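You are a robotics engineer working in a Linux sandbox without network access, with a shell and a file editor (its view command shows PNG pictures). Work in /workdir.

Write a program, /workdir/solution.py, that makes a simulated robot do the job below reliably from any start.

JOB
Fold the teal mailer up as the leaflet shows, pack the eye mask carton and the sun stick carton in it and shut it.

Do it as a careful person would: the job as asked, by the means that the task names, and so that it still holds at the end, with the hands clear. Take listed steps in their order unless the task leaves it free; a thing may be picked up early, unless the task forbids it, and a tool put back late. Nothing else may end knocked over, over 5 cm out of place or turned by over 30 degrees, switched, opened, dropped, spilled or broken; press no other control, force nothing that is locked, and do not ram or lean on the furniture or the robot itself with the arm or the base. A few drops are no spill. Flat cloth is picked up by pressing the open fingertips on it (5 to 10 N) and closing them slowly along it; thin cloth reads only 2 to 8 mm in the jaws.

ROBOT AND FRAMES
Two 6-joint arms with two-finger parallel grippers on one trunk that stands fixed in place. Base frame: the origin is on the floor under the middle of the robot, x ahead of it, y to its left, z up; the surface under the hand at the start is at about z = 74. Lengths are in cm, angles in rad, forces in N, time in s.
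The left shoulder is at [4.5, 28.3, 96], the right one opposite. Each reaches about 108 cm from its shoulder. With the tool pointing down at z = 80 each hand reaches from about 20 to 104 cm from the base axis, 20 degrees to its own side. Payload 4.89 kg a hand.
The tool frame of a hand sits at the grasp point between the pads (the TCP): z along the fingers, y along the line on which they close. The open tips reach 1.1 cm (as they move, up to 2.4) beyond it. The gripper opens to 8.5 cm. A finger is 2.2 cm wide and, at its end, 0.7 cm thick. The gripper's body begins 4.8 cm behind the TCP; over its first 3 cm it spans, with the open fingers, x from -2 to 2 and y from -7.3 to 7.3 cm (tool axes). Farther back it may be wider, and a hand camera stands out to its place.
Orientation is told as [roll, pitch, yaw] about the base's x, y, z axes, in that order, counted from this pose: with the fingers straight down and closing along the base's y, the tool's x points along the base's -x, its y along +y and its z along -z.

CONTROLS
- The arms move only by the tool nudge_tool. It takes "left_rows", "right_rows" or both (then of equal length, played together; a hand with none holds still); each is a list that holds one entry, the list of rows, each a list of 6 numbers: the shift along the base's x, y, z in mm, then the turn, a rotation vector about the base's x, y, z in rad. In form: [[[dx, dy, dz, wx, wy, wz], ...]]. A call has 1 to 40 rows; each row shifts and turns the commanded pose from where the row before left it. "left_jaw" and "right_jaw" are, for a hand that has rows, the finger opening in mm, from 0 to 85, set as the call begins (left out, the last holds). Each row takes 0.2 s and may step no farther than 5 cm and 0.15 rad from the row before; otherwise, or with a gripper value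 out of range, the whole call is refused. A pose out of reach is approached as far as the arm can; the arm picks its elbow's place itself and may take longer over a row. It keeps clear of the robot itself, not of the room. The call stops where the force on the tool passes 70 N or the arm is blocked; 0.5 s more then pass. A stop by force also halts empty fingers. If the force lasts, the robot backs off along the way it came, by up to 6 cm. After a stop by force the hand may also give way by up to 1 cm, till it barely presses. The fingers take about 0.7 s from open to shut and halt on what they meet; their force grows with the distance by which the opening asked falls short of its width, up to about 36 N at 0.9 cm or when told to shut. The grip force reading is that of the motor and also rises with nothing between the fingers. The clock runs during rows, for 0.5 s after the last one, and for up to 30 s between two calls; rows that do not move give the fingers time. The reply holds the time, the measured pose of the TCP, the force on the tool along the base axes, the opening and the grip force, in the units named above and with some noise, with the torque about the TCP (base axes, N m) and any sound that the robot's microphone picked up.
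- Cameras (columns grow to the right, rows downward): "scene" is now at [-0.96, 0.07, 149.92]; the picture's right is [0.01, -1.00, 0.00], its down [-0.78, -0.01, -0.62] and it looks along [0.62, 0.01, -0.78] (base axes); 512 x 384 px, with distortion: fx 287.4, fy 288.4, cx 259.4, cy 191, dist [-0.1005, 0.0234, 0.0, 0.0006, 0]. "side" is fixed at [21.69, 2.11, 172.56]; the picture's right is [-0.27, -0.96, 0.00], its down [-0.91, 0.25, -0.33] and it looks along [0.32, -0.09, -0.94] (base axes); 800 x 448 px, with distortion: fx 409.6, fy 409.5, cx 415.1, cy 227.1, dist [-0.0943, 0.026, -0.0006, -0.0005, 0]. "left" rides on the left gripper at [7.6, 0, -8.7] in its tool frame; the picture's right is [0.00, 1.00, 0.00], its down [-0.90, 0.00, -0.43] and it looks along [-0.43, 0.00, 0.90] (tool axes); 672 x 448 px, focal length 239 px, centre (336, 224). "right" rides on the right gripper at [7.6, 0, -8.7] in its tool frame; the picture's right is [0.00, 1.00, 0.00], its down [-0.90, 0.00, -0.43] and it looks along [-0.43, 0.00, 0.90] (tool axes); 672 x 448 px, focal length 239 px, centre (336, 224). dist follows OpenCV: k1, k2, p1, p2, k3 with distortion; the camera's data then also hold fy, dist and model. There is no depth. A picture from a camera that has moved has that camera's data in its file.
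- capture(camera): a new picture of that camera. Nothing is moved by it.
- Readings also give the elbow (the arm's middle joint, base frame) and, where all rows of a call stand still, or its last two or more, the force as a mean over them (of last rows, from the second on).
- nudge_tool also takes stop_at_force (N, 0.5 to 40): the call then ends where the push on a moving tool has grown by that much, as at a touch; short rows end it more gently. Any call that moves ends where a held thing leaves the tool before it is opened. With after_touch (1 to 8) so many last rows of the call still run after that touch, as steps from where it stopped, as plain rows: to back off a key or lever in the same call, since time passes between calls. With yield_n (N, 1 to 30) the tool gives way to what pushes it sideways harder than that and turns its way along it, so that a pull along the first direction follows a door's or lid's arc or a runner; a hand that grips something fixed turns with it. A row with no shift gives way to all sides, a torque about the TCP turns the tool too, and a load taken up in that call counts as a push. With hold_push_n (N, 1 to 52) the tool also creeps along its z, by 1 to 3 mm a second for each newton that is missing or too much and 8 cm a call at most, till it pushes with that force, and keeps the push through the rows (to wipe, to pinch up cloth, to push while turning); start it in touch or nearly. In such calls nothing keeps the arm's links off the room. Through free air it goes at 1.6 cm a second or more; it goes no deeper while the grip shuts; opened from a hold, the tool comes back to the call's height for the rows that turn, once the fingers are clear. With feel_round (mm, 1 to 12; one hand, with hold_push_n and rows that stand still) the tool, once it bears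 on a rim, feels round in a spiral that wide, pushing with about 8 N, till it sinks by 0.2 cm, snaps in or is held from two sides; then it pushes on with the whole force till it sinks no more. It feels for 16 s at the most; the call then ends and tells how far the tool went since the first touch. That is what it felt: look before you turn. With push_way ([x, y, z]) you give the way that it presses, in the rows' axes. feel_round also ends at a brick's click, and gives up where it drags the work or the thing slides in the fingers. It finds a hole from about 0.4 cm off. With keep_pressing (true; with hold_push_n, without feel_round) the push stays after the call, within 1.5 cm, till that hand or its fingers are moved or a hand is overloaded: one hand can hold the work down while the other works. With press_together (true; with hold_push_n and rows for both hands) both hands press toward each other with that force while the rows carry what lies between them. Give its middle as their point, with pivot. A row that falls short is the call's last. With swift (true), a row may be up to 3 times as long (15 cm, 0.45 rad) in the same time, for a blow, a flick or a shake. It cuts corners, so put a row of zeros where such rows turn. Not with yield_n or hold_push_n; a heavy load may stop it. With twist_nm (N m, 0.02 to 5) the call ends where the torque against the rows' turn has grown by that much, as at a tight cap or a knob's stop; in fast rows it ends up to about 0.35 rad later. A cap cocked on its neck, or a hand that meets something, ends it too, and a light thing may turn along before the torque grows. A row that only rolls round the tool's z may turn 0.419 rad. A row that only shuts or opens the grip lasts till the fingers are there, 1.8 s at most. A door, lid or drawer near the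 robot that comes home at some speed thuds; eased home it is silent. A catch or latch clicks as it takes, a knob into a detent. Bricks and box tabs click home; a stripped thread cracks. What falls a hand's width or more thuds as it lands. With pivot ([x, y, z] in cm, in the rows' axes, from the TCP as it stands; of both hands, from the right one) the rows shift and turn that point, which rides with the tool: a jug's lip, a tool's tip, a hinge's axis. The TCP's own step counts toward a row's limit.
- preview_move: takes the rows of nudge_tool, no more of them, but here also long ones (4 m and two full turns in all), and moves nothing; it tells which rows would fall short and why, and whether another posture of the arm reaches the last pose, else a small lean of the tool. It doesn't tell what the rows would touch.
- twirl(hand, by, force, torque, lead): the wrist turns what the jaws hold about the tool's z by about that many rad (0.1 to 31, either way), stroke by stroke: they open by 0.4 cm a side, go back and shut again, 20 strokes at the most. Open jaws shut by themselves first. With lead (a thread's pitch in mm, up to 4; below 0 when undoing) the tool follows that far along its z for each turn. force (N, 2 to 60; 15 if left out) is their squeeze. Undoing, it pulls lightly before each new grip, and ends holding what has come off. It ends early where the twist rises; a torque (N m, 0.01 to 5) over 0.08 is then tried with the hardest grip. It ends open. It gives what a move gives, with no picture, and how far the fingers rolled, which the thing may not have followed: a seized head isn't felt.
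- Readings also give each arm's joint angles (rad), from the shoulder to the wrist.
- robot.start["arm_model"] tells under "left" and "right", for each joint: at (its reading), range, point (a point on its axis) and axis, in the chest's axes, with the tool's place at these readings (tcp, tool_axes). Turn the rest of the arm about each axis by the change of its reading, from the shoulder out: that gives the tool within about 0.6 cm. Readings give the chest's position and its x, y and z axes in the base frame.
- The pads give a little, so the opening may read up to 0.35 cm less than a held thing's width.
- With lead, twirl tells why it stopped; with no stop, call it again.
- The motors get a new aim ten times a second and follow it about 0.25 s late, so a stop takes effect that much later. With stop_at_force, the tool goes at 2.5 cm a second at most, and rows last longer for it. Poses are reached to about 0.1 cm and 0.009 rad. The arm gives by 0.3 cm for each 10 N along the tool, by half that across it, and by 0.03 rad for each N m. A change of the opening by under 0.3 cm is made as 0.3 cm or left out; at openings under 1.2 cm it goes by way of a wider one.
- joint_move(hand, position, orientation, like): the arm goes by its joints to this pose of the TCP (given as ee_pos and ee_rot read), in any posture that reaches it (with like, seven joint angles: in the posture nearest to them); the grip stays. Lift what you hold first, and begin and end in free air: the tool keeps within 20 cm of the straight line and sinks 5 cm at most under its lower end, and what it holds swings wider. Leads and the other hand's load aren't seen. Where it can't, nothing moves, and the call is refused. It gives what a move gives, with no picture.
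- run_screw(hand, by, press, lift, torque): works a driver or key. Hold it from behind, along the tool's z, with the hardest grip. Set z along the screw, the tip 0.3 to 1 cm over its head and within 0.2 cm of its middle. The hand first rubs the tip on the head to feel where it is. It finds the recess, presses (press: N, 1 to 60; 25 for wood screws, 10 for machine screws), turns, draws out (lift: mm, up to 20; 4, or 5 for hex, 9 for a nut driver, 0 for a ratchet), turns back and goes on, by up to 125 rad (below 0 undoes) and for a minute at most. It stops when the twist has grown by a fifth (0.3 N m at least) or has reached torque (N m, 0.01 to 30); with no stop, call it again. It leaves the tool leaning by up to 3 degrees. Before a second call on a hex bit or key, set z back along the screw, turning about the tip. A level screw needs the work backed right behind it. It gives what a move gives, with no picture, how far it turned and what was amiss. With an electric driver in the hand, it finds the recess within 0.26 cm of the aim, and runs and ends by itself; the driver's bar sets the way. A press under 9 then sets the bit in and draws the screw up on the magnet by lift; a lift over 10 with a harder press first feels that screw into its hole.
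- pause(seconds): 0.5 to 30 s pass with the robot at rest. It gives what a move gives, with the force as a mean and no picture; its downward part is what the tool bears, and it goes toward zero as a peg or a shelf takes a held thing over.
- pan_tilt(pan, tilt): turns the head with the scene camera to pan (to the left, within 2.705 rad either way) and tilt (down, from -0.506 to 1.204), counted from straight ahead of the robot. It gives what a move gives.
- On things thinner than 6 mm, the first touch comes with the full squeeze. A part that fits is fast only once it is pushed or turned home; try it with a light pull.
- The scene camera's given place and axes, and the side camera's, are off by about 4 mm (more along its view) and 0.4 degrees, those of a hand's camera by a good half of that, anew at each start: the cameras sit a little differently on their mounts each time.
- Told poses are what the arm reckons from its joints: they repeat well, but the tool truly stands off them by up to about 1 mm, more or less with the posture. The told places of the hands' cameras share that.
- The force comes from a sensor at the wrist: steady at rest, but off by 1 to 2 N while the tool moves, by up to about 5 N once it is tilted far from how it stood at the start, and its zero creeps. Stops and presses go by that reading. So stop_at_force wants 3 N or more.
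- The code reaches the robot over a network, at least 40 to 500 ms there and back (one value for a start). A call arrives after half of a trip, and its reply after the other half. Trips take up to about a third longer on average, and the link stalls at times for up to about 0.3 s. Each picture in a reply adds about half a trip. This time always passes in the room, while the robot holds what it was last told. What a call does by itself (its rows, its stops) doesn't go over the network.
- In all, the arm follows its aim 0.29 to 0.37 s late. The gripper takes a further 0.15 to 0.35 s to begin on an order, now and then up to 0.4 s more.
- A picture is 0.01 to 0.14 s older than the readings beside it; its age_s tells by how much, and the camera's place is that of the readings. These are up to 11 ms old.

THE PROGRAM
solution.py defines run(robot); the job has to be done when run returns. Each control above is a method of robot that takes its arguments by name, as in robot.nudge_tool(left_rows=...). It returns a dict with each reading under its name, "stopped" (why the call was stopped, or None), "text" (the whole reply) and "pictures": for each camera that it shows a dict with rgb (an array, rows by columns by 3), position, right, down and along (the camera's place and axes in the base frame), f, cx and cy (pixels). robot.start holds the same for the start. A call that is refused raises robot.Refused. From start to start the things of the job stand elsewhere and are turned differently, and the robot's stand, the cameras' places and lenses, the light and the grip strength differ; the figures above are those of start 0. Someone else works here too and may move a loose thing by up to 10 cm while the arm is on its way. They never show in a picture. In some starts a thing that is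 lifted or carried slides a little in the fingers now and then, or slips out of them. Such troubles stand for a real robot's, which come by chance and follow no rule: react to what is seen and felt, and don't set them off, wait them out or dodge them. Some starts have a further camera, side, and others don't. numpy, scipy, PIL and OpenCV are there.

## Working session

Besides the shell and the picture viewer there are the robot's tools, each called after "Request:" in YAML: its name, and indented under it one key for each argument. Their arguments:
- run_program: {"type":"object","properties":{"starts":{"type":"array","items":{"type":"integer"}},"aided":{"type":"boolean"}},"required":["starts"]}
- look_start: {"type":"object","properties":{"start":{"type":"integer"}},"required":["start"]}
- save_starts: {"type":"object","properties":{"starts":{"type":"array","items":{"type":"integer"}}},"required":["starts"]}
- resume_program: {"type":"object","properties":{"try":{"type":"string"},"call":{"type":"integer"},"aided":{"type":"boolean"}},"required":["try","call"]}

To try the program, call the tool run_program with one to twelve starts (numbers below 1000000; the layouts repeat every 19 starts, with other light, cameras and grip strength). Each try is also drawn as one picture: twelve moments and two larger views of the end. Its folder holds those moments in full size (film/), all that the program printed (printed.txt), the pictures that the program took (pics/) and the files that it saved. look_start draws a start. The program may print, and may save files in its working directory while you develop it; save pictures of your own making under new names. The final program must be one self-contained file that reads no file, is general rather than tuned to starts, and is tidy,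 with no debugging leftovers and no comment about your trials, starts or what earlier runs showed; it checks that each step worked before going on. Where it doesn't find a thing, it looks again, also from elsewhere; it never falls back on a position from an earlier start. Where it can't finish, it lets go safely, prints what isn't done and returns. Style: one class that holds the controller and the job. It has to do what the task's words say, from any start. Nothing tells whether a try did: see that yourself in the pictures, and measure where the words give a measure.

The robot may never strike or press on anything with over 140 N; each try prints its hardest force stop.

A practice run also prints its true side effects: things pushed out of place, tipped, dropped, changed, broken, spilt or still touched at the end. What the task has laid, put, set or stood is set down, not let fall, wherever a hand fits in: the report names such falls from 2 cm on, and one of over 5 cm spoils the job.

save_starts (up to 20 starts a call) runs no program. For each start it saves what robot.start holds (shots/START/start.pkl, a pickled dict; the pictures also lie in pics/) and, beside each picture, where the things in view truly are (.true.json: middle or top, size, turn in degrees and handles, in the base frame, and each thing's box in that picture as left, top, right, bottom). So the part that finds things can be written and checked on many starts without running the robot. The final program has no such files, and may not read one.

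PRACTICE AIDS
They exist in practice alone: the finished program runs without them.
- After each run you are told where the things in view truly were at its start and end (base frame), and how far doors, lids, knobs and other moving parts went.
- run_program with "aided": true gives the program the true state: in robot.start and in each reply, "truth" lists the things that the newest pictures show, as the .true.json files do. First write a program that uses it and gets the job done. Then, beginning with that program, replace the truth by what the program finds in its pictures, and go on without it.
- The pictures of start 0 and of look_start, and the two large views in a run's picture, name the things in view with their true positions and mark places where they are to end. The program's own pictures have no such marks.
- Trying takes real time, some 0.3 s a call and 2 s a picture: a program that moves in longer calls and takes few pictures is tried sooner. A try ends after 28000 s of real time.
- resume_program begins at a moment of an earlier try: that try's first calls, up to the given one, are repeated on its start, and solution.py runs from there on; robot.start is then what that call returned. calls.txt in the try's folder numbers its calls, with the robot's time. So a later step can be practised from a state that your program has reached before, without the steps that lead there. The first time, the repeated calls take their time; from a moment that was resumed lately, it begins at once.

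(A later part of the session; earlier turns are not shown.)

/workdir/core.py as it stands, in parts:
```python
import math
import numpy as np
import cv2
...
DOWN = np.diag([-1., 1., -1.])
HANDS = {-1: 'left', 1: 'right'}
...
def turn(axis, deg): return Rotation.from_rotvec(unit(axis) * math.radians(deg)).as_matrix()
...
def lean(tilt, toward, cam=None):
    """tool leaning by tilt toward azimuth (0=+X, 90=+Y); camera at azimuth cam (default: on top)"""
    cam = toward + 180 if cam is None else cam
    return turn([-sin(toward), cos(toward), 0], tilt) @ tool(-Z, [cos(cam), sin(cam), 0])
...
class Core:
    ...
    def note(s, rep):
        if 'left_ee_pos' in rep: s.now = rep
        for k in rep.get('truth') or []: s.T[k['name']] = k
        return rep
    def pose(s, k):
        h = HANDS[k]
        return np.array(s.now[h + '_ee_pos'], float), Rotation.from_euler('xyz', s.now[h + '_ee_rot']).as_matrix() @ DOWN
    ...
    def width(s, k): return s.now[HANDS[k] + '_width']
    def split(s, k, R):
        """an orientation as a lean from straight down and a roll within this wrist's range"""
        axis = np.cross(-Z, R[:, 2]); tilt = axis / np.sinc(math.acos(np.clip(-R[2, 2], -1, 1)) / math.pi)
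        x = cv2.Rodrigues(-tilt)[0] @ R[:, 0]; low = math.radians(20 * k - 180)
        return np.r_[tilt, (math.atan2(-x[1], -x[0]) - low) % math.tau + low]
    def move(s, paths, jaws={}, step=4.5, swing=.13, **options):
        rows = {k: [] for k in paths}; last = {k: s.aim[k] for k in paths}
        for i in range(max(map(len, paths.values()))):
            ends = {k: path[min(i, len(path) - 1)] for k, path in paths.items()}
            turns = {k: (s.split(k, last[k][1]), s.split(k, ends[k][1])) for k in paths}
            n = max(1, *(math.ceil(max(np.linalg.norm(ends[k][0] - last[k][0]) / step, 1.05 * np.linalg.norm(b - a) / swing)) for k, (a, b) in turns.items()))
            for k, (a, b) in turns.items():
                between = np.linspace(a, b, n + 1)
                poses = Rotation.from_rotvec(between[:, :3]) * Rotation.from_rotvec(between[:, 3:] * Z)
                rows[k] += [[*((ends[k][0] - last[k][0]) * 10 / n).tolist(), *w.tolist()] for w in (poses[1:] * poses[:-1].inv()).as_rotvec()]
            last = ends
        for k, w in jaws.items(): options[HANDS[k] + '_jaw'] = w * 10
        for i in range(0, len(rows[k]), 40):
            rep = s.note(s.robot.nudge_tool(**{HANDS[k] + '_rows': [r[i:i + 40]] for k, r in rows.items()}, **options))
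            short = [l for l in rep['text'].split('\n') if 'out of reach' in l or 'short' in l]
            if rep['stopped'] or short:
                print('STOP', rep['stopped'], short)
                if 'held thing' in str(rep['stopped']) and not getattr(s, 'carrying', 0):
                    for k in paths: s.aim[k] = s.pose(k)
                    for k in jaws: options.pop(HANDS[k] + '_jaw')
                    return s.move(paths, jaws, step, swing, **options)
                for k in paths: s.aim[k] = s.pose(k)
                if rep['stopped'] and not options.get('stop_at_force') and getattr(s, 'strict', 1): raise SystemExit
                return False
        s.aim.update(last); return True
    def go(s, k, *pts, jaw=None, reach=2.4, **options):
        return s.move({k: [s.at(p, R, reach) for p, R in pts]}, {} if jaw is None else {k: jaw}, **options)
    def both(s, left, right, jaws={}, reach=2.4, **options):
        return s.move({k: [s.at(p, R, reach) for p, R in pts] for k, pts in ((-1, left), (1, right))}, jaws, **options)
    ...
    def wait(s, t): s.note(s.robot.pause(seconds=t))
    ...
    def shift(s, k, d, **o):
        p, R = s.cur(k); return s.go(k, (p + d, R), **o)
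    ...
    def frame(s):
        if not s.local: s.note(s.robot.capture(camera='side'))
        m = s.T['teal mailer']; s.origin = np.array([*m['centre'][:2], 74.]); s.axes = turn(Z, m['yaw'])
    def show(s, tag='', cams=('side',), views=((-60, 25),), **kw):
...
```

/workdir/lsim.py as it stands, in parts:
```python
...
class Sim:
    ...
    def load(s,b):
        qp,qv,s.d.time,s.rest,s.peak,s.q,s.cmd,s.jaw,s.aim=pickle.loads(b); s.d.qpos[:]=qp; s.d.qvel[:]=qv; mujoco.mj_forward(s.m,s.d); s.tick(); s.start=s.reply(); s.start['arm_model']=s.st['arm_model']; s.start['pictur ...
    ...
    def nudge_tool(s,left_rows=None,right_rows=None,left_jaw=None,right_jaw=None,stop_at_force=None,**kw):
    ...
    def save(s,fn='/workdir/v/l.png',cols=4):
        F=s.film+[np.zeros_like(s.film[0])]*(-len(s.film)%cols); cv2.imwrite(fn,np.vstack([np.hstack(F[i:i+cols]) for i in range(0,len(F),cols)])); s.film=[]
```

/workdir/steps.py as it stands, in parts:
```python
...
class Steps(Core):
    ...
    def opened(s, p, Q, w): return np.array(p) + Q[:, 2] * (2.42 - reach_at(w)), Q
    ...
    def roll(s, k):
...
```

```bash
cd /workdir; cat runs/021_start14/calls.txt | tail -32 | tr '\n' ';'; ls runs/021_start14/pics | tail -8; ls runs/021_start14/film; cat lsim.py | head -150
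```

```text
75 168.7 s nudge_tool;76 169.0 s capture;77 172.2 s nudge_tool;78 175.7 s nudge_tool;79 175.9 s capture;80 180.8 s pause;81 182.9 s nudge_tool;82 183.2 s capture;83 183.5 s capture;84 187.8 s nudge_tool;85 191.5 s nudge_tool;86 191.7 s capture;87 196.3 s nudge_tool;88 198.4 s nudge_tool;89 198.6 s capture;90 201.4 s nudge_tool;91 201.7 s capture;92 203.9 s nudge_tool;93 204.2 s capture;94 206.2 s nudge_tool;95 206.4 s capture;96 208.3 s nudge_tool;97 210.2 s nudge_tool;98 210.5 s capture;99 212.5 s nudge_tool;100 212.7 s capture;101 214.4 s nudge_tool;102 214.6 s capture;103 217.2 s nudge_tool;104 217.5 s capture;105 219.8 s nudge_tool;106 220.1 s capture;129_side.json
129_side.png
131_side.json
131_side.png
133_side.json
133_side.png
135_side.json
135_side.png
00_0s.png
01_18s.png
02_28s.png
03_49s.png
04_67s.png
05_79s.png
06_101s.png
07_115s.png
08_139s.png
09_167s.png
10_188s.png
11_220s.png
"""Rough local model of the mailer and two floating grippers, with a mock of the robot's calls."""
import mujoco, pickle, math, time, json, glob
import numpy as np, cv2
from scipy.spatial.transform import Rotation as Rot
from kin import Arm
R0=np.diag([-1.,1,-1])
class Refused(Exception): pass
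def f(v): return ' '.join('%.5f'%(x/100) for x in np.ravel(v))
class Sim:
    Refused=Refused
    def __init__(s,start=14,pose=None,mu=.36,creep=1.,cartons=None,wedge=True):
        st=pickle.load(open(f'/workdir/shots/{start}/start.pkl','rb')); T={}
        for fn in glob.glob(f'/workdir/shots/{start}/pics/*.true.json'):
            for t in json.load(open(fn))['things']: T[t['name']]=t
        s.edge={0:38,1:48,2:43,3:38,4:48,5:53,6:48,7:48,8:43,9:58,10:43,11:38,12:53,13:38,14:43,15:53,16:53,17:53,18:48}[start]
        s.ball=np.array(T['pink rugby ball']['centre']) if 'pink rugby ball' in T else np.array([s.edge+34.5,32,79.6])
        pose=pose or (*T['teal mailer']['centre'][:2],T['teal mailer']['yaw'])
        s.meshes=[]; s.crease={}; s.creep=creep
        CARD=f'priority="2" friction="{mu} .001 .0001" contype="1" conaffinity="7" rgba=".2 .65 .6 1" density="170"'
        def mesh(pts,attr,name=''):
            n='m%d'%len(s.meshes); s.meshes.append(f'<mesh name="{n}" vertex="{f(pts)}"/>')
            return f'<geom type="mesh" mesh="{n}" {attr} '+(f'name="{name}"' if name else '')+'/>'
        def slab(poly,attr=CARD): return mesh([(x,y,z) for x,y in poly for z in (-.15,.15)],attr)
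        def rect(x0,x1,y0,y1,attr=CARD): return f'<geom type="box" pos="{f([(x0+x1)/2,(y0+y1)/2,0])}" size="{f([abs(x1-x0)/2,abs(y1-y0)/2,.15])}" {attr}/>'
        def panel(name,piv,ax,w,geo,kids=''):
            s.crease[name]=w
            return f'<body name="{name}"><joint name="{name}" pos="{f([*piv,0])}" axis="{ax[0]} {ax[1]} 0" range="-100 139" armature="2e-5" damping="{w*2e-4}" frictionloss="{w*7e-4}" solreflimit=".004 1" solimplimit=".95 .99 .001" solimpfriction=".999 .999 .001" solreffriction=".004 1"/>{geo}{kids}</body>'
        def ear(n,sx,sy): return panel(n,(8.98*sx,0),(0,-sx),5.3,slab([(x*sx,y*sy) for x,y in [(9,5.3),(13.2,5.3),(13.5,5.6),(13.5,9),(11,10.55),(9,10.65)]]))
        def wing(n,sx): return panel(n,(8.2*sx,0),(0,-sx),8.5,slab([(x*sx,y) for x,y in [(8.22,11.15),(10,11.65),(12,13.5),(13.2,15.2),(13.2,17.5),(11.5,18.8),(8.22,19.7)]]))
        def side(n,sx):
            inner=panel(n+'i',(15.9*sx,0),(0,-sx),9.3,slab([(15.9*sx,4.6),(15.9*sx,-4.6),(21.62*sx,4.35),(21.62*sx,-4.35)])+rect(21.6*sx,21.87*sx,-.8,.8,CARD.replace('.2 .65 .6','1 1 1')))
            return panel(n+'o',(9.32*sx,0),(0,-sx),10,rect(9.32*sx,15.23*sx,-5.05,5.05),panel(n+'t',(15.23*sx,0),(0,-sx),9.3,rect(15.23*sx,15.9*sx,-4.65,4.65),inner))
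        base=rect(-8.42,8.42,-4.9,4.9)+''.join(rect(8.42*k,9.3*k,1.1*j,4.9*j) for k in(1,-1) for j in(1,-1))+''.join(rect(8.95*k,9.3*k,-1.1,1.1) for k in (1,-1))
        front=panel('F',(0,-4.9),(-1,0),18,rect(-9,-1.1,-4.9,-10.82)+rect(1.1,9,-4.9,-10.82)+rect(-1.1,1.1,-4.9,-9.8),ear('RFe',1,-1)+ear('LFe',-1,-1))
        tuck=panel('tuck',(0,20.27),(1,0),15.6,slab([(x*k,y) for k in(1,-1) for x,y in [(7.8,20.27),(7.8,23.5),(7.2,24.9),(5.8,25.52)]]))
        lid=panel('lid',(0,10.82),(1,0),16.4,rect(-8.2,8.2,10.82,20.27),tuck+wing('Rw',1)+wing('Lw',-1))
        back=panel('B',(0,4.9),(1,0),18,rect(-9,9,4.9,10.82),lid+ear('RBe',1,1)+ear('LBe',-1,1))
        box=f'<body name="base" pos="{f([pose[0],pose[1],74.15])}" euler="0 0 {pose[2]}"><freejoint/>{base}{front}{back}{side("R",1)}{side("L",-1)}</body>'
        hands=''; eq=''; act=''
        for h,ct,ca in (('left',2,5),('right',4,3)):
            G=f'friction=".9 .005 .0001" contype="{ct}" conaffinity="{ca}" rgba=".3 .3 .33 1" density="300"'
            def bx(c,sz,n,e='0 0 0'): return f'<geom name="{h}_{n}" type="box" pos="{f(c)}" size="{f(sz)}" euler="{e}" {G}/>'
            g=bx((0,0,-6.5),(2,2.2,1.7),'palm')+mesh([(x*i,y*j,z) for x,y,z in[(2,3,-6),(2,4.2,-8.4),(3.7,2,-8.6),(2,3.7,-11),(3.7,2,-11)] for i in(1,-1) for j in(1,-1)],G,h+'_body')
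            g+=f'<geom name="{h}_neck" type="cylinder" pos="{f([0,0,-15])}" size=".039 .05" {G}/>'+bx((8.1,0,-9.7),(1.4,1.6,1.6),'cam','0 -25.5 0')+bx((5,0,-11.3),(2,1,.4),'arm','0 -25.5 0')+bx((-4.2,0,-9.6),(1.2,1.6,2.1),'box')
            for k,n in ((1,'a'),(-1,'b')):
                def uv(u,v): return (k*(4.25+u-5.02),1.1-v+3.36)
                pts=lambda L,w:[(x,*uv(u,v)) for u,v in L for x in(w,-w)]
                backp=pts([(.65,.5),(1.3,.8),(1.3,3.9),(.65,3.9)],1.0); knuck=pts([(.1,3.9),(1.5,3.9),(3,4.6),(3.1,5.4),(.3,5.1)],1.35)
                fol=mesh(backp+knuck,G,f'{h}_{n}knuck') if wedge else mesh(backp,G,f'{h}_{n}back')+mesh(knuck,G,f'{h}_{n}knuck')
                y,z=uv(.34,1.875); fol+=bx((0,y,z),(1.1,.34,1.875),n+'pad').replace('.3 .3 .33','.7 .7 .7')
                y,z=uv(2.57,5.1)
                fol+=f'<body pos="{f([0,y,z])}"><joint name="{h}{n}3" axis="{k} 0 0" armature=".001"/>{bx((0,-k*.3,-2.5),(.9,.6,2.9),n+"coupler",f"{-k*7.4} 0 0")}</body>'
                g+=f'<body pos="{f([0,k*1.32,-7.76])}" gravcomp="1"><joint name="{h}{n}1" axis="{k} 0 0" armature=".004" damping=".6"/>{bx((0,k*1.85,2.2),(1.9,.6,2.9),n+"link",f"{-k*40} 0 0")}<body pos="{f([0,k*3.7,4.4])}"><joint name="{h}{n}2" axis="{k} 0 0" armature=".001"/>{fol}</body></body>'
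                eq+=f'<joint joint1="{h}{n}2" joint2="{h}{n}1" polycoef="0 -1 0 0 0"/><joint joint1="{h}{n}3" joint2="{h}{n}1" polycoef="0 1.0 0 0 0"/>'
            eq+=f'<joint joint1="{h}b1" joint2="{h}a1"/>'
            act+=f'<position name="{h}" joint="{h}a1" kp="50" forcerange="-3.8 3.8"/>'
            hands+=f'<body name="{h}" gravcomp="1"><freejoint name="{h}"/><inertial pos="0 0 0" mass="3" diaginertia=".03 .03 .03"/><body gravcomp="1">{g}</body></body>'
        cs=''
        for i,(n,sz,col) in enumerate((('eye mask carton',(5.75,2.6,.9),'.6 .9 .6'),('sun stick carton',(4.75,1.5,.9),'1 .6 .2'))):
            p=cartons[i] if cartons else (*T[n]['centre'][:2],T[n]['yaw'])
            cs+=f'<body name="{n}" pos="{f([p[0],p[1],74.9])}" euler="0 0 {p[2]}"><freejoint/><geom type="box" size="{f(sz)}" mass=".04" priority="1" friction=".6" condim="4" contype="1" conaffinity="7" rgba="{col} 1"/></body>'
        xml=f'''<mujoco><option timestep=".001" integrator="implicitfast" cone="elliptic" impratio="10"/>
<default><geom solref=".004 1" solimp=".98 .998 .0005"/><equality solref=".003 1" solimp=".99 .999 .001"/></default><asset>{"".join(s.meshes)}</asset><worldbody>
<geom name="table" type="box" pos="{f([s.edge+35,0,73])}" size=".35 .65 .01" conaffinity="7" rgba=".75 .6 .45 1"/>
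<geom name="ball" type="ellipsoid" pos="{f(s.ball)}" size=".052 .088 .052" conaffinity="7" rgba=".9 .1 .4 1"/>
<geom name="stand" type="box" pos="{f([s.ball[0],s.ball[1],74.4])}" size=".08 .115 .005" conaffinity="7" rgba=".1 .1 .4 1"/>
<geom name="leaflet" type="box" pos="{f([s.edge+55,0,87.3])}" euler="0 30 0" size=".003 .22 .155" conaffinity="7" rgba="1 1 1 1"/>
{box}{hands}{cs}</worldbody><equality>{eq}</equality><actuator>{act}</actuator></mujoco>'''
        s.m=m=mujoco.MjModel.from_xml_string(xml); s.d=d=mujoco.MjData(m)
        s.names=list(s.crease); s.jid=np.array([m.joint(n).id for n in s.names]); s.qa=m.jnt_qposadr[s.jid]; s.w=np.array([s.crease[n] for n in s.names])
        s.rest=np.zeros(len(s.w)); s.peak=np.zeros(len(s.w))
        s.arm={h:Arm(st['arm_model'][h]) for h in('left','right')}; s.q={h:s.arm[h].q0.copy() for h in s.arm}
        s.cmd={}; s.jaw={}; s.force={}; s.aim={}
        for h in s.arm:
            s.cmd[h]=(np.array(st[h+'_ee_pos']),R0.copy()); s.jaw[h]=85; s.aim[h]=0.; a=m.joint(h).qposadr[0]
            d.qpos[a:a+3]=s.cmd[h][0]/100; d.qpos[a+3:a+7]=(0,0,1,0); s.force[h]=np.zeros(3); k=m.joint(h).dofadr[0]
            m.dof_damping[k:k+3]=120; m.dof_damping[k+3:k+6]=2.5
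        s.st=st; s.touch={}; s.warn={}; s.film=[]; mujoco.mj_forward(m,d); s.start=s.reply(); s.start['arm_model']=st['arm_model']; s.start['pictures']={}
    def state(s): return pickle.dumps((s.d.qpos.copy(),s.d.qvel.copy(),s.d.time,s.rest,s.peak,s.q,s.cmd,s.jaw,s.aim))
    def load(s,b):
        qp,qv,s.d.time,s.rest,s.peak,s.q,s.cmd,s.jaw,s.aim=pickle.loads(b); s.d.qpos[:]=qp; s.d.qvel[:]=qv; mujoco.mj_forward(s.m,s.d); s.tick(); s.start=s.reply(); s.start['arm_model']=s.st['arm_model']; s.start['pictures']={}
    def pose(s,h): b=s.d.body(h); return b.xpos*100,b.xmat.reshape(3,3).copy()
    def tick(s):
        m,d=s.m,s.d; th=np.degrees(d.qpos[s.qa]); s.peak=np.maximum(s.peak,th)
        s.rest=np.maximum(s.rest,np.where(th>=s.peak-.5,.52*(th-9)+np.clip(th-100,0,40)*.08,-99))
        s.rest+=np.maximum(0,.60*th-s.rest)*(th>25)*.01/4*s.creep
        Mx=s.w*np.interp(s.peak,[0,13,90,140],[.011,.011,.008,.008]); el=np.maximum(13,s.peak-.52*(s.peak-9))
        s.rest=np.minimum(s.rest,th+el*.8)
        m.jnt_stiffness[s.jid]=Mx/np.radians(el); m.qpos_spring[s.qa]=np.radians(s.rest)
        for h in s.arm:
            t=math.atan2(3.7,4.4)-math.asin((s.jaw[h]/20-.55-(.3 if s.jaw[h]==0 else 0))/5.75); s.aim[h]+=np.clip(t-s.aim[h],-.012,.012); d.actuator(h).ctrl=s.aim[h]
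        for i in range(5):
            for h in s.arm:
                p,R=s.pose(h); F=(s.cmd[h][0]-p)*np.array([18,18,26]); W=cv2.Rodrigues(s.cmd[h][1]@R.T)[0][:,0]*33
                d.body(h).xfrc_applied=np.r_[F,W]; s.force[h]=-F
            mujoco.mj_step(m,d,2)
        if round(d.time*100)%5==0:
            F=np.zeros(6)
            for i in range(d.ncon):
                c=d.contact[i]; n=[m.geom(g).name or m.body(m.geom_bodyid[g]).name for g in (c.geom1,c.geom2)]
                if any(k.startswith(('left_','right_')) for k in n) or 'stand' in n or 'leaflet' in n:
                    mujoco.mj_contactForce(m,d,i,F); k='~'.join(sorted(n))
                    if F[0]>.02: s.touch[k]=max(s.touch.get(k,0),F[0])
    def links(s,h):
        p,R,P,A=s.arm[h].fk(s.q[h]); z=R[:,2]; a=A[1]*np.sign(A[1]@(P[1]-P[0]))
        el=P[2]+a*((P[1]-P[2])@a)
        return [(P[1],el,6),(el,P[2],6.3),(P[2],P[3],4.5),(P[3]-a*4,P[4],4.2),(P[4]-(p-z*24.2-P[4])*.5,p-z*24.2,4.2),(p-z*28,p-z*10,4.2)]
    def check(s):
        L={h:s.links(h) for h in s.arm}; t=np.linspace(0,1,9)[:,None]
        S={h:(np.vstack([a+(b-a)*t for a,b,r in L[h]]),np.repeat([r for a,b,r in L[h]],9)) for h in L}
        def put(k,v,lim):
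            if v<lim: s.warn[k]=min(s.warn.get(k,99),v)
        put('arms',(np.linalg.norm(S['left'][0][:,None]-S['right'][0],axis=2)-S['left'][1][:,None]-S['right'][1]).min(),3)
        for h,(P,r) in S.items():
            q=P-s.ball; q[:,1]=np.maximum(0,abs(q[:,1])-3.6); put(h+' ball',(np.linalg.norm(q,axis=1)-r-5.2).min(),3)
            put(h+' table',(P[:,2]-74-r).min(),1.5)
            put(h+' bar',(np.hypot(np.maximum(0,P[18:,0]-18),np.maximum(0,P[18:,2]-81))-r[18:]).min(),3)
            put(h+' leaflet',((s.edge+47+(np.minimum(P[:,2],101)-74)*.58-P[:,0])*.87+np.maximum(0,P[:,2]-101)-r).min(),3)
            a=s.arm[h]; put(h+' joint%d'%np.argmin(np.minimum(s.q[h]-a.rng[:,0],a.rng[:,1]-s.q[h])),np.minimum(s.q[h]-a.rng[:,0],a.rng[:,1]-s.q[h]).min(),.12)
            put(h+' wrist',abs(math.sin(s.q[h][4])),.25)
    def nudge_tool(s,left_rows=None,right_rows=None,left_jaw=None,right_jaw=None,stop_at_force=None,**kw):
        rows={h:np.array(r[0],float) for h,r in(('left',left_rows),('right',right_rows)) if r}
        for h,j in(('left',left_jaw),('right',right_jaw)):
            if j is not None:
                if h not in rows or not 0<=j<=85: raise Refused('jaw')
                s.jaw[h]=j
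        n={len(r) for r in rows.values()}; assert len(n)==1 and max(n)<=40
        for r in rows.values(): assert np.linalg.norm(r[:,:3],axis=1).max()<=50.01 and np.linalg.norm(r[:,3:],axis=1).max()<=.1501
        stop=None; f0=dict(s.force)
        for i in range(n.pop()):
            k=20 if not stop_at_force else max(20,int(max(np.linalg.norm(r[i,:3]) for r in rows.values())*4))
            for j in range(k):
                for h,r in rows.items(): s.cmd[h]=(s.cmd[h][0]+r[i,:3]/10/k,cv2.Rodrigues(r[i,3:]/k)[0]@s.cmd[h][1])
                s.tick()
                for h,r in rows.items():
                    F=s.force[h]+r[i,:3]/10/k*120
                    if np.linalg.norm(F)>70 or stop_at_force and np.linalg.norm(F-f0[h])>stop_at_force: stop='force'
                if stop: break
            for h in rows:
                s.q[h],ok=s.arm[h].ik(*s.cmd[h],s.q[h])
                if not ok: s.warn[h+' reach']=0
            s.check()
            if stop:
                for h in rows: s.cmd[h]=s.pose(h)
                break
        for j in range(50): s.tick()
        return s.reply(stop)
    def pause(s,seconds):
        for j in range(int(seconds*100)): s.tick()
        return s.reply()
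```

View /workdir/runs/021_start14/film.png

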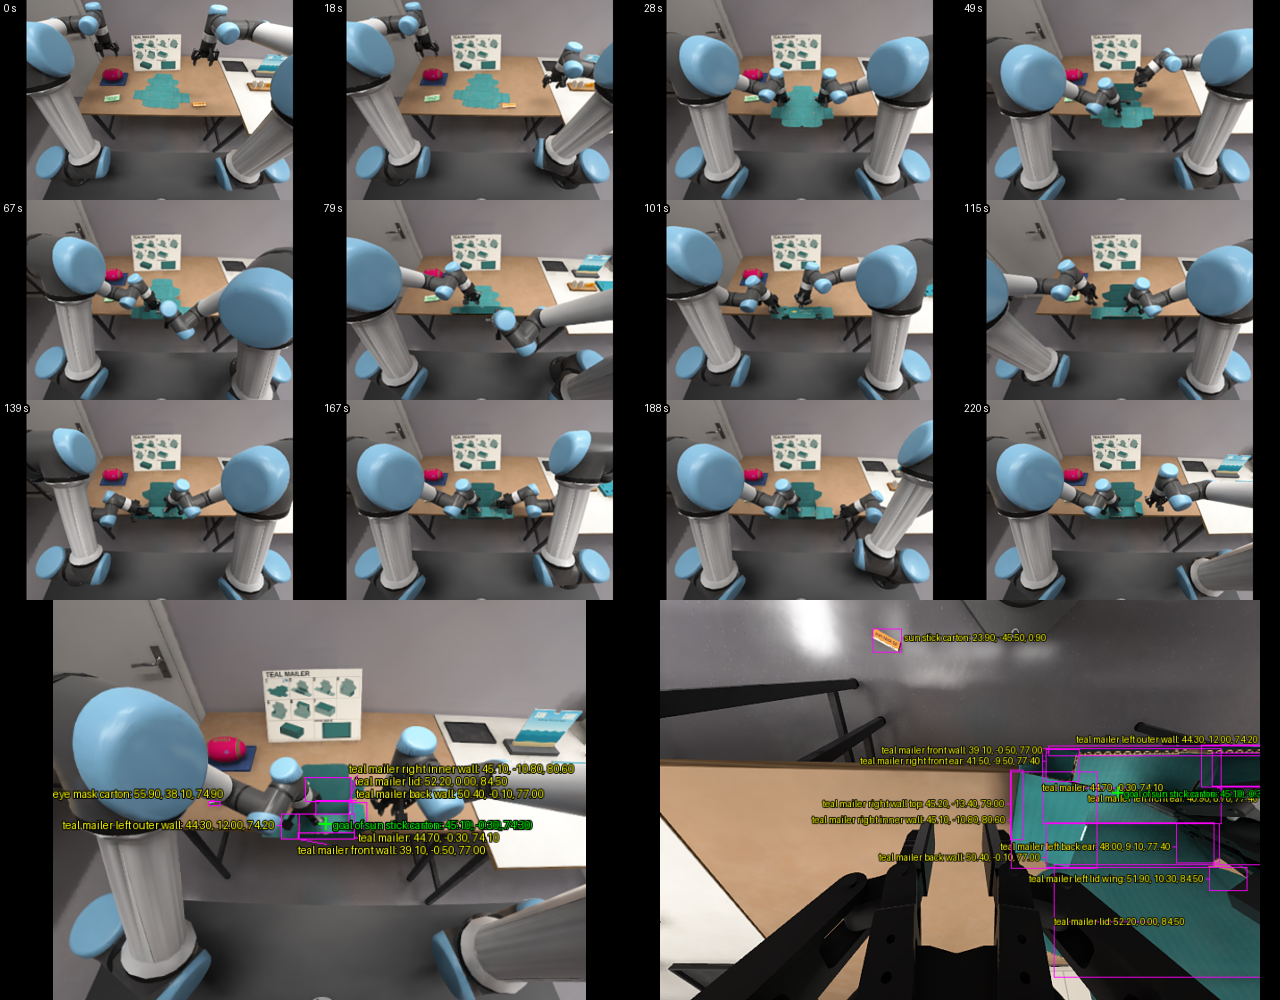

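```bash
cd /workdir; cat t2.py; cat t3.py; sed -n 150,230p lsim.py; sed -n 1,200p runs/021_start14/printed.txt | grep -n -i -E "sound|click" | head
```

```text
from lsim import *; from steps import *
r=Sim(0,pose=(38+1.5,-2,-90),cartons=[(55,42,0),(55,-45,0)]); b=Steps(r); b.frame()
b.back_wall(); b.front_wall(); b.frame(); b.back_over(); b.frame()
open('v/s_walls.pkl','wb').write(r.state())
b.hold(1); b.ears(-1); b.unhold(1); b.frame(); b.hold(-1); b.ears(1); r.save()
open('v/s_ears.pkl','wb').write(r.state())
from lsim import *; from steps import *
r=Sim(0,pose=(38+1.5,-2,-90),cartons=[(55,42,0),(55,-45,0)]); r.load(open('v/s_ears.pkl','rb').read()); b=Steps(r); b.aim=dict(zip((-1,1),(r.cmd['left'],r.cmd['right']))); b.frame()
b.shift(1,[8,0,6]); b.roll(1); r.save(cols=3)
        return s.reply()
    def pan_tilt(s,**k): return s.reply()
    def capture(s,camera): return dict(truth=s.truth(),pictures={},text='',stopped=None)
    def angles(s): return dict(zip(s.names,np.degrees(s.d.qpos[s.qa])))
    def truth(s):
        from lib1 import SHORT
        out=[]; A=s.angles()
        for n,b in(('teal mailer','base'),('eye mask carton',)*2,('sun stick carton',)*2):
            R=s.d.body(b).xmat.reshape(3,3); out.append(dict(name=n,centre=list((s.d.body(b).xpos*100).round(2)),yaw=round(math.degrees(math.atan2(R[1,0],R[0,0])),1),tilt=round(math.degrees(math.acos(min(1,R[2,2]))))))
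        return out+[dict(name=k,now=A[v]) for k,v in SHORT.items()]
    def reply(s,stop=None):
        r=dict(clock=s.d.time,stopped=stop,text='',truth=s.truth(),pictures={})
        for h in s.arm:
            p,R=s.pose(h); r[h+'_ee_pos']=list(p); r[h+'_ee_rot']=list(Rot.from_matrix(R@R0.T).as_euler('xyz')); r[h+'_force']=list(s.force[h])
            r[h+'_width']=round(max(0,2*(5.75*math.sin(math.atan2(3.7,4.4)-s.d.joint(h+'a1').qpos[0])+.55)),2); r[h+'_grip_force']=abs(s.d.actuator(h).force[0])*9.5
            q=s.q[h]; r[h+'_joint angles']=[q[0],q[1],0,*q[2:]]
        return r
    def report(s,tag=''):
        b=s.truth()[0]
        print('##',tag,'t%.0f'%s.d.time,'(%.1f %.1f %.1f) %.1f/%d'%(*b['centre'],b['yaw'],b['tilt']),' '.join('%s=%.0f'%kv for kv in s.angles().items() if abs(kv[1])>1.5),'|',' '.join('%s:%.1f'%(k.replace('left_','l.').replace('right_','r.'),v) for k,v in s.touch.items()),'|',' '.join('!%s %.2f'%kv for kv in s.warn.items()))
        s.touch={}; s.warn={}
    def render(s,az=-120,el=25,at=(0,0,6),span=34,W=400,H=300,tag=''):
        b=s.d.body('base'); yaw=math.atan2(b.xmat[3],b.xmat[0]); A=Rot.from_euler('z',yaw).as_matrix()
        c=np.array([b.xpos[0],b.xpos[1],.74])+A@np.array(at)/100; a,e=math.radians(az),math.radians(el)
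        v=A@np.array([math.cos(a)*math.cos(e),math.sin(a)*math.cos(e),math.sin(e)]); rt=np.cross([0,0,1],v); rt/=np.linalg.norm(rt); up=np.cross(v,rt)
        xs=(np.arange(W)-W/2)*span/100/W; ys=(H/2-np.arange(H))*span/100/W
        D=(xs[None,:,None]*rt+ys[:,None,None]*up-v*.42).reshape(-1,3); D/=np.linalg.norm(D,axis=1)[:,None]
        gid=np.zeros(W*H,np.int32); dist=np.zeros(W*H); N=np.zeros(W*H*3)
        mujoco.mj_multiRay(s.m,s.d,c+v*.42,D.ravel(),None,1,-1,gid,dist,N,W*H,3.)
        N=N.reshape(-1,3); L=v*.6+np.array([0,0,.6])+rt*.4; sh=.45+.55*np.abs(N@L)/np.linalg.norm(L)
        im=np.where(gid[:,None]>=0,s.m.geom_rgba[gid,:3]*sh[:,None],.85).reshape(H,W,3); g=np.where(gid>=0,s.m.geom_bodyid[gid],-1).reshape(H,W)
        im[1:][g[1:]!=g[:-1]]*=.45; im[:,1:][g[:,1:]!=g[:,:-1]]*=.45
        im=(im*255).astype(np.uint8)[:,:,::-1].copy(); cv2.putText(im,str(tag),(4,14),0,.45,(0,0,200),1); s.film.append(im); return im
    def save(s,fn='/workdir/v/l.png',cols=4):
        F=s.film+[np.zeros_like(s.film[0])]*(-len(s.film)%cols); cv2.imwrite(fn,np.vstack([np.hstack(F[i:i+cols]) for i in range(0,len(F),cols)])); s.film=[]
```

```bash
cd /workdir; python - <<'E'
s=open('core.py').read()
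a=s.index("    def move(s, paths"); b=s.index("    def go(s, k")
s=s[:a]+'''    def move(s, paths, jaws={}, step=4.5, swing=.13, **options):
        poses = {k: [s.aim[k]] for k in paths}
        for i in range(max(map(len, paths.values()))):
            legs = {k: (poses[k][-1], path[min(i, len(path) - 1)]) for k, path in paths.items()}
            legs = {k: (np.r_[a[0], s.split(k, a[1])], np.r_[b[0], s.split(k, b[1])]) for k, (a, b) in legs.items()}
            n = max(1, *(math.ceil(max(np.linalg.norm((b - a)[:3]) / step, 1.05 * np.linalg.norm((b - a)[3:]) / swing)) for a, b in legs.values()))
            for k, (a, b) in legs.items():
                poses[k] += [(q[:3], cv2.Rodrigues(q[3:6])[0] @ turn(Z, math.degrees(q[6])) @ DOWN) for q in np.linspace(a, b, n + 1)[1:]]
        rows = {k: [[*((b[0] - a[0]) * 10).tolist(), *Rotation.from_matrix(b[1] @ a[1].T).as_rotvec().tolist()] for a, b in zip(p, p[1:])] for k, p in poses.items()}
        for i in range(0, len(rows[k]), 40):
            rep = s.note(s.robot.nudge_tool(**{HANDS[k] + '_rows': [r[i:i + 40]] for k, r in rows.items()}, **{HANDS[k] + '_jaw': w * 10 for k, w in jaws.items()}, **options))
            short = [l for l in rep['text'].split('\\n') if 'out of reach' in l]
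            snd = [l for l in rep['text'].split('\\n') if 'click' in l or 'sound' in l or 'heard' in l]
            if snd: print('SOUND', snd)
            if short: print('SHORT', short[0][:200])
            if rep['stopped']:
                print('STOP', rep['stopped'][:90])
                before = s.aim; s.aim = {k: s.pose(k) for k in HANDS}
                if 'held thing' in rep['stopped'] and not getattr(s, 'carrying', 0):
                    row = i + int(re.search(r'row (\\d+)', rep['stopped'])[1])
                    return s.move({k: poses[k][row:] if k in paths else [before[k]] for k in HANDS}, jaws, step, swing, **options)
                if not options.get('stop_at_force'): raise SystemExit
                return False
            for k in paths: s.aim[k] = s.pose(k) if any(HANDS[k] + ' hand' in l for l in short) else poses[k][i:i + 41][-1]
        return True
'''+s[b:]
s=s.replace("import math\n","import math, re\n")
open('core.py','w').write(s)
E
cat >> steps.py <<'E'
    def clamp(s, k, down=1.0):
        V = lean(0, 0, 270)
        s.go(k, s.opened((k * 9, 0, 11), V, 3.2), s.opened((k * 9, 0, 7), V, 3.2), jaw=3.2)
        s.go(k, s.opened((k * 9, 0, 1.4), V, 3.2), step=2.5)
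        s.go(k, *[((k * 8.98, 0, 1.35), V)] * 4, jaw=0); print('w', s.width(k)); s.show('clamped', views=((-130, 30),), span=30)
        s.go(k, ((k * 8.98, 0, 1.35 - down), V), step=.3); s.show('upright', views=((180, 10),), span=30)
E
cat > t3.py <<'E'
from lsim import *; from steps import *
r=Sim(0,pose=(38+1.5,-2,-90),cartons=[(55,42,0),(55,-45,0)]); r.load(open('v/s_ears.pkl','rb').read()); b=Steps(r); b.aim=dict(zip((-1,1),(r.cmd['left'],r.cmd['right']))); b.frame()
b.shift(1,[8,0,6]); b.shift(-1,[-3,-1,10]); b.clamp(-1); b.roll(1); r.save(cols=4)
E
time python t3.py | cut -c1-330
```

```text
w 0.28
## clamped t122 (39.2 -2.0 74.2) -90.7/0 RFe=85 LFe=90 F=75 RBe=85 LBe=90 B=73 | base~l.apad:17.3 base~l.bpad:15.0 LFe~l.apad:11.5 LBe~l.apad:11.0 LFe~l.bpad:10.0 LBe~l.bpad:11.6 | 
## upright t123 (39.2 -2.0 74.2) -90.7/0 RFe=85 LFe=90 F=81 RBe=85 LBe=90 B=80 | LFe~l.apad:10.7 LFe~l.bpad:6.0 LBe~l.apad:10.8 LBe~l.bpad:11.3 | 
## 60 t130 (39.3 -1.9 74.2) -90.7/0 RFe=85 LFe=90 F=83 RBe=85 LBe=90 B=82 Ri=4 Rt=5 Ro=56 | LFe~l.apad:9.1 LFe~l.bpad:7.0 LBe~l.apad:12.0 LBe~l.bpad:8.6 Ri~r.apad:0.6 Ri~r.bpad:0.6 Ri~r.aknuck:1.7 Ri~r.bknuck:0.6 | !right joint2 0.12
## 88 t135 (39.3 -1.9 74.2) -90.7/0 RFe=88 LFe=90 F=84 RBe=88 LBe=90 B=83 Ri=4 Rt=5 Ro=83 | LFe~l.apad:8.0 LFe~l.bpad:9.4 LBe~l.apad:9.4 LBe~l.bpad:12.7 Ri~r.apad:1.4 Ri~r.bpad:0.4 Ri~r.aknuck:1.2 | 
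## over t138 (39.3 -1.9 74.2) -90.8/0 RFe=90 LFe=90 F=84 RBe=91 LBe=90 B=84 Ri=27 Rt=73 Ro=90 | LFe~l.apad:6.7 LFe~l.bpad:5.7 LBe~l.apad:10.2 LBe~l.bpad:7.7 Ri~r.aknuck:0.9 Ri~r.apad:5.0 | 
## down t139 (39.3 -2.0 74.2) -90.7/0 RFe=89 LFe=90 F=84 RBe=89 LBe=90 B=84 Ri=72 Rt=79 Ro=88 | LFe~l.apad:12.1 LFe~l.bpad:7.1 LBe~l.apad:16.7 LBe~l.bpad:9.6 Ri~r.apad:4.2 | 
2.6 2.64
## shut2.6 t141 (39.3 -1.9 74.2) -90.7/0 RFe=91 LFe=90 F=84 RBe=92 LBe=90 B=84 Ri=82 Rt=77 Ro=90 | LFe~l.apad:7.1 LFe~l.bpad:7.6 LBe~l.apad:9.9 LBe~l.bpad:10.3 Ri~r.apad:2.0 Ro~r.bpad:2.4 | 
1.6 1.65
## shut1.6 t142 (39.3 -1.9 74.2) -90.7/0 RFe=90 LFe=90 F=85 RBe=90 LBe=90 B=84 Ri=94 Rt=77 Ro=90 | LFe~l.apad:7.9 LFe~l.bpad:6.8 LBe~l.apad:10.0 LBe~l.bpad:9.0 Ro~r.bpad:3.0 Ri~r.apad:2.8 | 
0.7 0.93
## shut0.7 t144 (39.3 -2.0 74.2) -90.7/0 RFe=89 LFe=90 F=85 RBe=90 LBe=90 B=84 Ri=108 Rt=72 Ro=90 | LFe~l.apad:12.5 LFe~l.bpad:7.7 LBe~l.apad:17.3 LBe~l.bpad:10.6 Ro~r.bpad:6.8 Ri~r.apad:8.5 | 
## pulled t145 (39.3 -2.0 74.2) -90.7/0 RFe=89 LFe=90 F=85 RBe=90 LBe=90 B=84 Ri=105 Rt=75 Ro=90 | LFe~l.apad:7.9 LFe~l.bpad:8.7 LBe~l.apad:12.0 LBe~l.bpad:11.5 Ro~r.bpad:5.1 Ri~r.apad:4.5 | 
## open t146 (39.3 -2.0 74.2) -90.7/0 RFe=89 LFe=90 F=85 RBe=90 LBe=90 B=84 Ri=105 Rt=74 Ro=90 | LFe~l.apad:6.3 LFe~l.bpad:5.8 LBe~l.apad:7.6 LBe~l.bpad:7.4 | 
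## done t148 (39.3 -2.0 74.2) -90.7/0 RFe=89 LFe=90 F=85 RBe=90 LBe=90 B=84 Ri=105 Rt=74 Ro=90 | LFe~l.apad:6.3 LFe~l.bpad:5.6 LBe~l.apad:9.5 LBe~l.bpad:7.6 | 
real	0m11.520s
user	0m11.532s
sys	0m0.097s
```

```bash
cd /workdir; python - <<'E'
s=open('steps.py').read()
s=s.replace("def clamp(s, k, down=1.0)","def clamp(s, k, down=1.5)").replace("(k * 9, 0, 1.4), V, 3.2)","(k * 9, 0, 2), V, 3.2)").replace("1.35","2")
open('steps.py','w').write(s)
s=open('core.py').read()
s=s.replace("    # dev\n","    # dev\n    def sync(s): s.aim = {k: s.pose(k) for k in HANDS}\n")
open('core.py','w').write(s)
E
python t3.py | cut -c1-130
cat > solution.py <<'E'
import sys; sys.path.insert(0,'/workdir')
from steps import *
def run(robot):
  try:
    b=Steps(robot); b.frame()
    b.shift(1,[8,0,6]); b.shift(-1,[-3,-1,11]); b.wait(.5); b.sync(); b.clamp(-1); b.roll(1)
    print(b.now['text']); b.show('end',cams=('side','right','left'))
  except SystemExit: b.show('abort')
E
```

```text
w 0.28
## clamped t122 (39.2 -2.0 74.2) -90.7/0 RFe=85 LFe=90 F=75 RBe=85 LBe=90 B=73 | base~l.apad:17.3 base~l.bpad:15.0 LFe~l.apad:7.4 
## upright t123 (39.2 -2.0 74.2) -90.7/0 RFe=85 LFe=90 F=85 RBe=85 LBe=90 B=84 | LFe~l.apad:8.5 LFe~l.bpad:7.8 LBe~l.apad:10.7 LBe
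## 60 t130 (39.2 -1.9 74.2) -90.9/0 RFe=85 LFe=90 F=87 RBe=85 LBe=90 B=87 Ri=5 Rt=6 Ro=55 | LFe~l.apad:7.4 LFe~l.bpad:8.4 LBe~l.ap
## 88 t135 (39.3 -1.9 74.2) -90.8/0 RFe=88 LFe=90 F=88 RBe=88 LBe=90 B=87 Ri=4 Rt=5 Ro=83 | LFe~l.apad:10.2 LFe~l.bpad:10.0 l.box~
## over t138 (39.3 -1.9 74.2) -90.8/0 RFe=90 LFe=90 F=88 RBe=90 LBe=90 B=87 Ri=11 Rt=87 Ro=90 | LFe~l.apad:4.7 LFe~l.bpad:5.8 l.bo
## down t139 (39.3 -2.0 74.2) -90.7/0 RFe=89 LFe=90 F=88 RBe=89 LBe=90 B=87 Ri=57 Rt=93 Ro=90 | LFe~l.apad:4.7 LFe~l.bpad:5.7 l.bo
2.6 2.65
## shut2.6 t141 (39.3 -1.9 74.2) -90.7/0 RFe=89 LFe=90 F=88 RBe=89 LBe=90 B=87 Ri=65 Rt=93 Ro=90 | LFe~l.apad:8.4 LFe~l.bpad:11.0 
1.6 1.72
## shut1.6 t142 (39.3 -1.9 74.2) -90.7/0 RFe=89 LFe=90 F=88 RBe=89 LBe=90 B=87 Ri=91 Rt=79 Ro=90 | LFe~l.apad:7.5 LFe~l.bpad:11.2 
0.7 0.94
## shut0.7 t144 (39.4 -2.0 74.2) -90.7/0 RFe=89 LFe=90 F=88 RBe=89 LBe=90 B=87 Ri=100 Rt=80 Ro=90 | LFe~l.apad:7.6 LFe~l.bpad:11.9
## pulled t145 (39.4 -2.0 74.2) -90.7/0 RFe=89 LFe=90 F=88 RBe=89 LBe=90 B=87 Ri=91 Rt=89 Ro=90 | LFe~l.apad:5.0 LFe~l.bpad:6.7 l.
## open t146 (39.4 -2.0 74.2) -90.7/0 RFe=89 LFe=90 F=88 RBe=89 LBe=90 B=87 Ri=91 Rt=88 Ro=90 | LFe~l.apad:6.1 LFe~l.bpad:5.8 l.bo
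## done t148 (39.4 -2.0 74.2) -90.7/0 RFe=89 LFe=90 F=88 RBe=89 LBe=90 B=87 Ri=91 Rt=88 Ro=90 | LFe~l.apad:7.5 LFe~l.bpad:6.8 l.bo
```

Request:
resume_program:
  try: "021_start14"
  call: 83
  aided: true

```text
start 14: the program ran to its end; ended at 234 s after 35 calls; force stops 0; side effects: gift stick on the floor; gift left front ear is still touched; gift lid is still touched; gift left dust is still touched; gift left back ear is still touched; picture: runs/022_start14/film.png
truly, at the start (base frame, cm): teal mailer middle [59.4, 0.8, 74.1], turned -94.0 degrees; eye mask carton middle [55.9, 38.1, 74.9], turned 100.0 degrees; teal mailer inside top [59.8, 0.7, 74.3], turned -94.0 degrees; sun stick carton middle [51.2, -26.7, 74.9], turned -87.0 degrees; pink rugby ball middle [77.5, 42.0, 79.6], turned 93.0 degrees; teal mailer right inner wall middle [57.9, -18.0, 74.1], turned to -0.0 degrees (shut 90.0, open 0.0); teal mailer right wall top middle [58.2, -14.8, 74.1], turned to -0.0 degrees (shut 90.0, open 0.0); teal mailer right outer wall middle [58.4, -11.5, 74.1], turned to -0.0 degrees (shut 90.0, open 0.0); teal mailer right back ear middle [66.2, -10.9, 74.1], turned to 0.0 degrees (shut 90.0, open 0.0); teal mailer left inner wall middle [60.8, 19.5, 74.1], turned to -0.0 degrees (shut 90.0, open 0.0); teal mailer right front ear middle [50.8, -9.7, 74.1], turned to -0.0 degrees (shut 90.0, open 0.0); teal mailer right lid wing middle [74.1, -10.7, 74.1], turned to 0.0 degrees (shut 90.0, open 0.0); teal mailer left wall top middle [60.5, 16.3, 74.1], turned to -0.0 degrees (shut 90.0, open 0.0); teal mailer left back ear middle [67.9, 11.3, 74.1], turned to 0.0 degrees (shut 90.0, open 0.0); teal mailer left outer wall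 middle [60.3, 13.0, 74.1], turned to -0.0 degrees (shut 90.0, open 0.0); teal mailer left lid wing middle [75.6, 9.9, 74.1], turned to 0.0 degrees (shut 90.0, open 0.0)
truly, at the end (base frame, cm): teal mailer middle [44.5, 0.0, 74.2], turned -89.0 degrees; eye mask carton middle [55.9, 38.1, 74.9], turned 100.0 degrees; teal mailer inside top [44.9, 0.0, 74.3], turned -89.0 degrees; sun stick carton middle [23.9, -45.5, 0.9], turned 66.0 degrees; teal mailer left front ear middle [41.6, 9.0, 77.0], turned to 90.0 degrees (shut 90.0, open 0.0); teal mailer left back ear middle [47.3, 9.0, 77.0], turned to 90.0 degrees (shut 90.0, open 0.0); teal mailer left outer wall middle [44.4, 12.3, 74.2], turned to 0.7 degrees (shut 90.0, open 0.0); teal mailer left wall top middle [44.3, 15.6, 74.2], turned to -0.7 degrees (shut 90.0, open 0.0); teal mailer left lid wing middle [49.7, 10.4, 84.8], turned to -0.1 degrees (shut 90.0, open 0.0); teal mailer left inner wall middle [44.3, 18.8, 74.2], turned to 0.6 degrees (shut 90.0, open 0.0); teal mailer front wall middle [39.6, -0.1, 77.1], turned to 89.3 degrees (shut 90.0, open 0.0); teal mailer back wall middle [49.5, 0.1, 77.1], turned to 88.5 degrees (shut 90.0, open 0.0); teal mailer right lid wing middle [50.0, -10.2, 84.8], turned to 0.0 degrees (shut 90.0, open 0.0); teal mailer lid middle [49.9, 0.1, 84.8], turned to -1.7 degrees (shut 90.0, open 0.0); teal mailer right wall top middle [44.7, -9.0, 80.1], turned to 81.5 degrees (shut 90.0, open 0.0); teal mailer right outer wall middle [44.7, -9.3, 77.1], turned to 89.6 degrees (shut 90.0, open 0.0)
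truly, parts that move: teal mailer right inner wall turns from 90 (shut) to 0 (open) degrees: -0 at the start, -0 to 110.5 on the way, 97.7 at the end; teal mailer right wall top turns from 90 (shut) to 0 (open) degrees: -0 at the start, -0 to 99.2 on the way, 81.5 at the end; teal mailer right outer wall turns from 90 (shut) to 0 (open) degrees: -0 at the start, -0 to 90.2 on the way, 89.6 at the end; teal mailer right back ear turns from 90 (shut) to 0 (open) degrees: 0 at the start, -7.4 to 145.1 on the way, 89.4 at the end; teal mailer left inner wall turns from 90 (shut) to 0 (open) degrees: -0 at the start, -0.3 to 1 on the way, 0.6 at the end; teal mailer right front ear turns from 90 (shut) to 0 (open) degrees: -0 at the start, -0.7 to 150.3 on the way, 89.4 at the end; teal mailer right lid wing turns from 90 (shut) to 0 (open) degrees: 0 at the start, 0 to 0 on the way, 0 at the end; teal mailer left wall top turns from 90 (shut) to 0 (open) degrees: -0 at the start, -0.9 to -0 on the way, -0.7 at the end
w 0.32
## clamped t195 [44.6, 0.0, 74.2] -89.0 0 F=75 B=75 LFe=89 LBe=89 | F [-0.  0.  0.] [0. 0. 1.]
## upright t198 [44.6, 0.0, 74.1] -89.0 0 F=88 B=87 LFe=90 LBe=90 | F [ 1. -2.  9.] [ 0. -0.  1.]
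## 60 t207 [44.5, 0.0, 74.2] -89.0 1 F=88 B=87 Ro=54 Rt=8 Ri=7 RFe=87 LFe=90 LBe=90 | F [-0. -1.  8.] [ 2. -1. -0.]
## 88 t213 [44.6, 0.0, 74.2] -89.0 0 F=89 Ro=83 Rt=5 Ri=4 RFe=89 LFe=90 RBe=89 LBe=90 | F [-0.  1.  8.] [2. 1. 0.]
## over t216 [44.6, 0.0, 74.1] -89.0 0 F=89 Ro=90 Rt=82 Ri=11 RFe=90 LFe=90 RBe=90 LBe=90 | F [1. 0. 8.] [1. 1. 3.]
## down t218 [44.6, 0.0, 74.1] -89.0 0 F=89 Ro=90 Rt=99 Ri=48 RFe=90 LFe=90 RBe=90 LBe=90 | F [1. 0. 8.] [-1. -0.  2.]
2.6 2.72
## shut2.6 t221 [44.6, 0.0, 74.2] -89.0 0 F=89 Ro=90 Rt=99 Ri=57 RFe=90 LFe=90 RBe=90 LBe=90 | F [-0.  0.  8.] [ 2. -0.  0.]
1.6 2.07
## shut1.6 t223 [44.6, 0.0, 74.1] -89.0 0 F=89 Ro=89 Rt=88 Ri=76 RFe=89 LFe=90 RBe=89 LBe=90 | F [-0.  0.  8.] [-1. -0.  1.]
0.7 0.91
## shut0.7 t225 [44.5, 0.0, 74.1] -89.0 0 F=89 Ro=90 Rt=70 Ri=110 RFe=90 LFe=90 RBe=90 LBe=90 | F [ 0. -0.  8.] [-0. -0.  3.]
SOUND ['heard: click']
## pulled t227 [44.6, 0.0, 74.1] -89.0 0 F=89 Ro=90 Rt=81 Ri=99 RFe=90 LFe=90 RBe=90 LBe=90 | F [0. 0. 7.] [ 1. -3. 17.]
## open t230 [44.5, 0.0, 74.1] -89.0 0 F=89 Ro=90 Rt=82 Ri=98 RFe=89 LFe=90 RBe=89 LBe=90 | F [-0. -0.  7.] [-0.  0.  0.]
## done t232 [44.5, 0.0, 74.2] -89.0 0 F=89 B=88 Ro=90 Rt=82 LFe=90 LBe=90 | F [-0. -1.  7.] [-1.  0.  0.]
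clock: 232.4
left_ee_pos: [44.39, 9.0, 77.21]
left_ee_rot: [0.0, -0.005, 0.014]
left_force: [-0.6, 0.2, 6.9]
left_wrist_torque: [0.0, -0.12, 0.05]
left_width: 0.29
left_grip_force: 27.5
left_joint angles: [0.443, 0.435, 0.0, 2.147, 2.585, 1.573, 0.457]
left_elbow: [21.87, 33.71, 134.59]
right_ee_pos: [41.73, -18.91, 88.61]
right_ee_rot: [0.0, -0.091, 0.013]
right_force: [0.2, 0.7, 0.4]
right_wrist_torque: [-0.12, 0.04, -0.03]
right_width: 2.96
right_grip_force: 0.2
right_joint angles: [0.267, -0.005, 0.0, 2.325, 2.407, 1.593, 0.253]
right_elbow: [5.6, -41.39, 138.48]
right joints allow a turn about the tool's z of: [2.793, -3.316]
chest position: [-0.0, -0.0, 96.0]
chest axes: [[1.0, -0.0001, 0.0001], [0.0001, 1.0, 0.0], [-0.0001, 0.0, 1.0]]
head pan, tilt: [0.005, 0.922]
## end t232 [44.5, 0.0, 74.2] -89.0 0 F=89 B=88 lid=-2 Ro=90 Rt=82 LFe=90 LBe=90 | F [-0. -1.  7.] [-1.  0.  0.]
```

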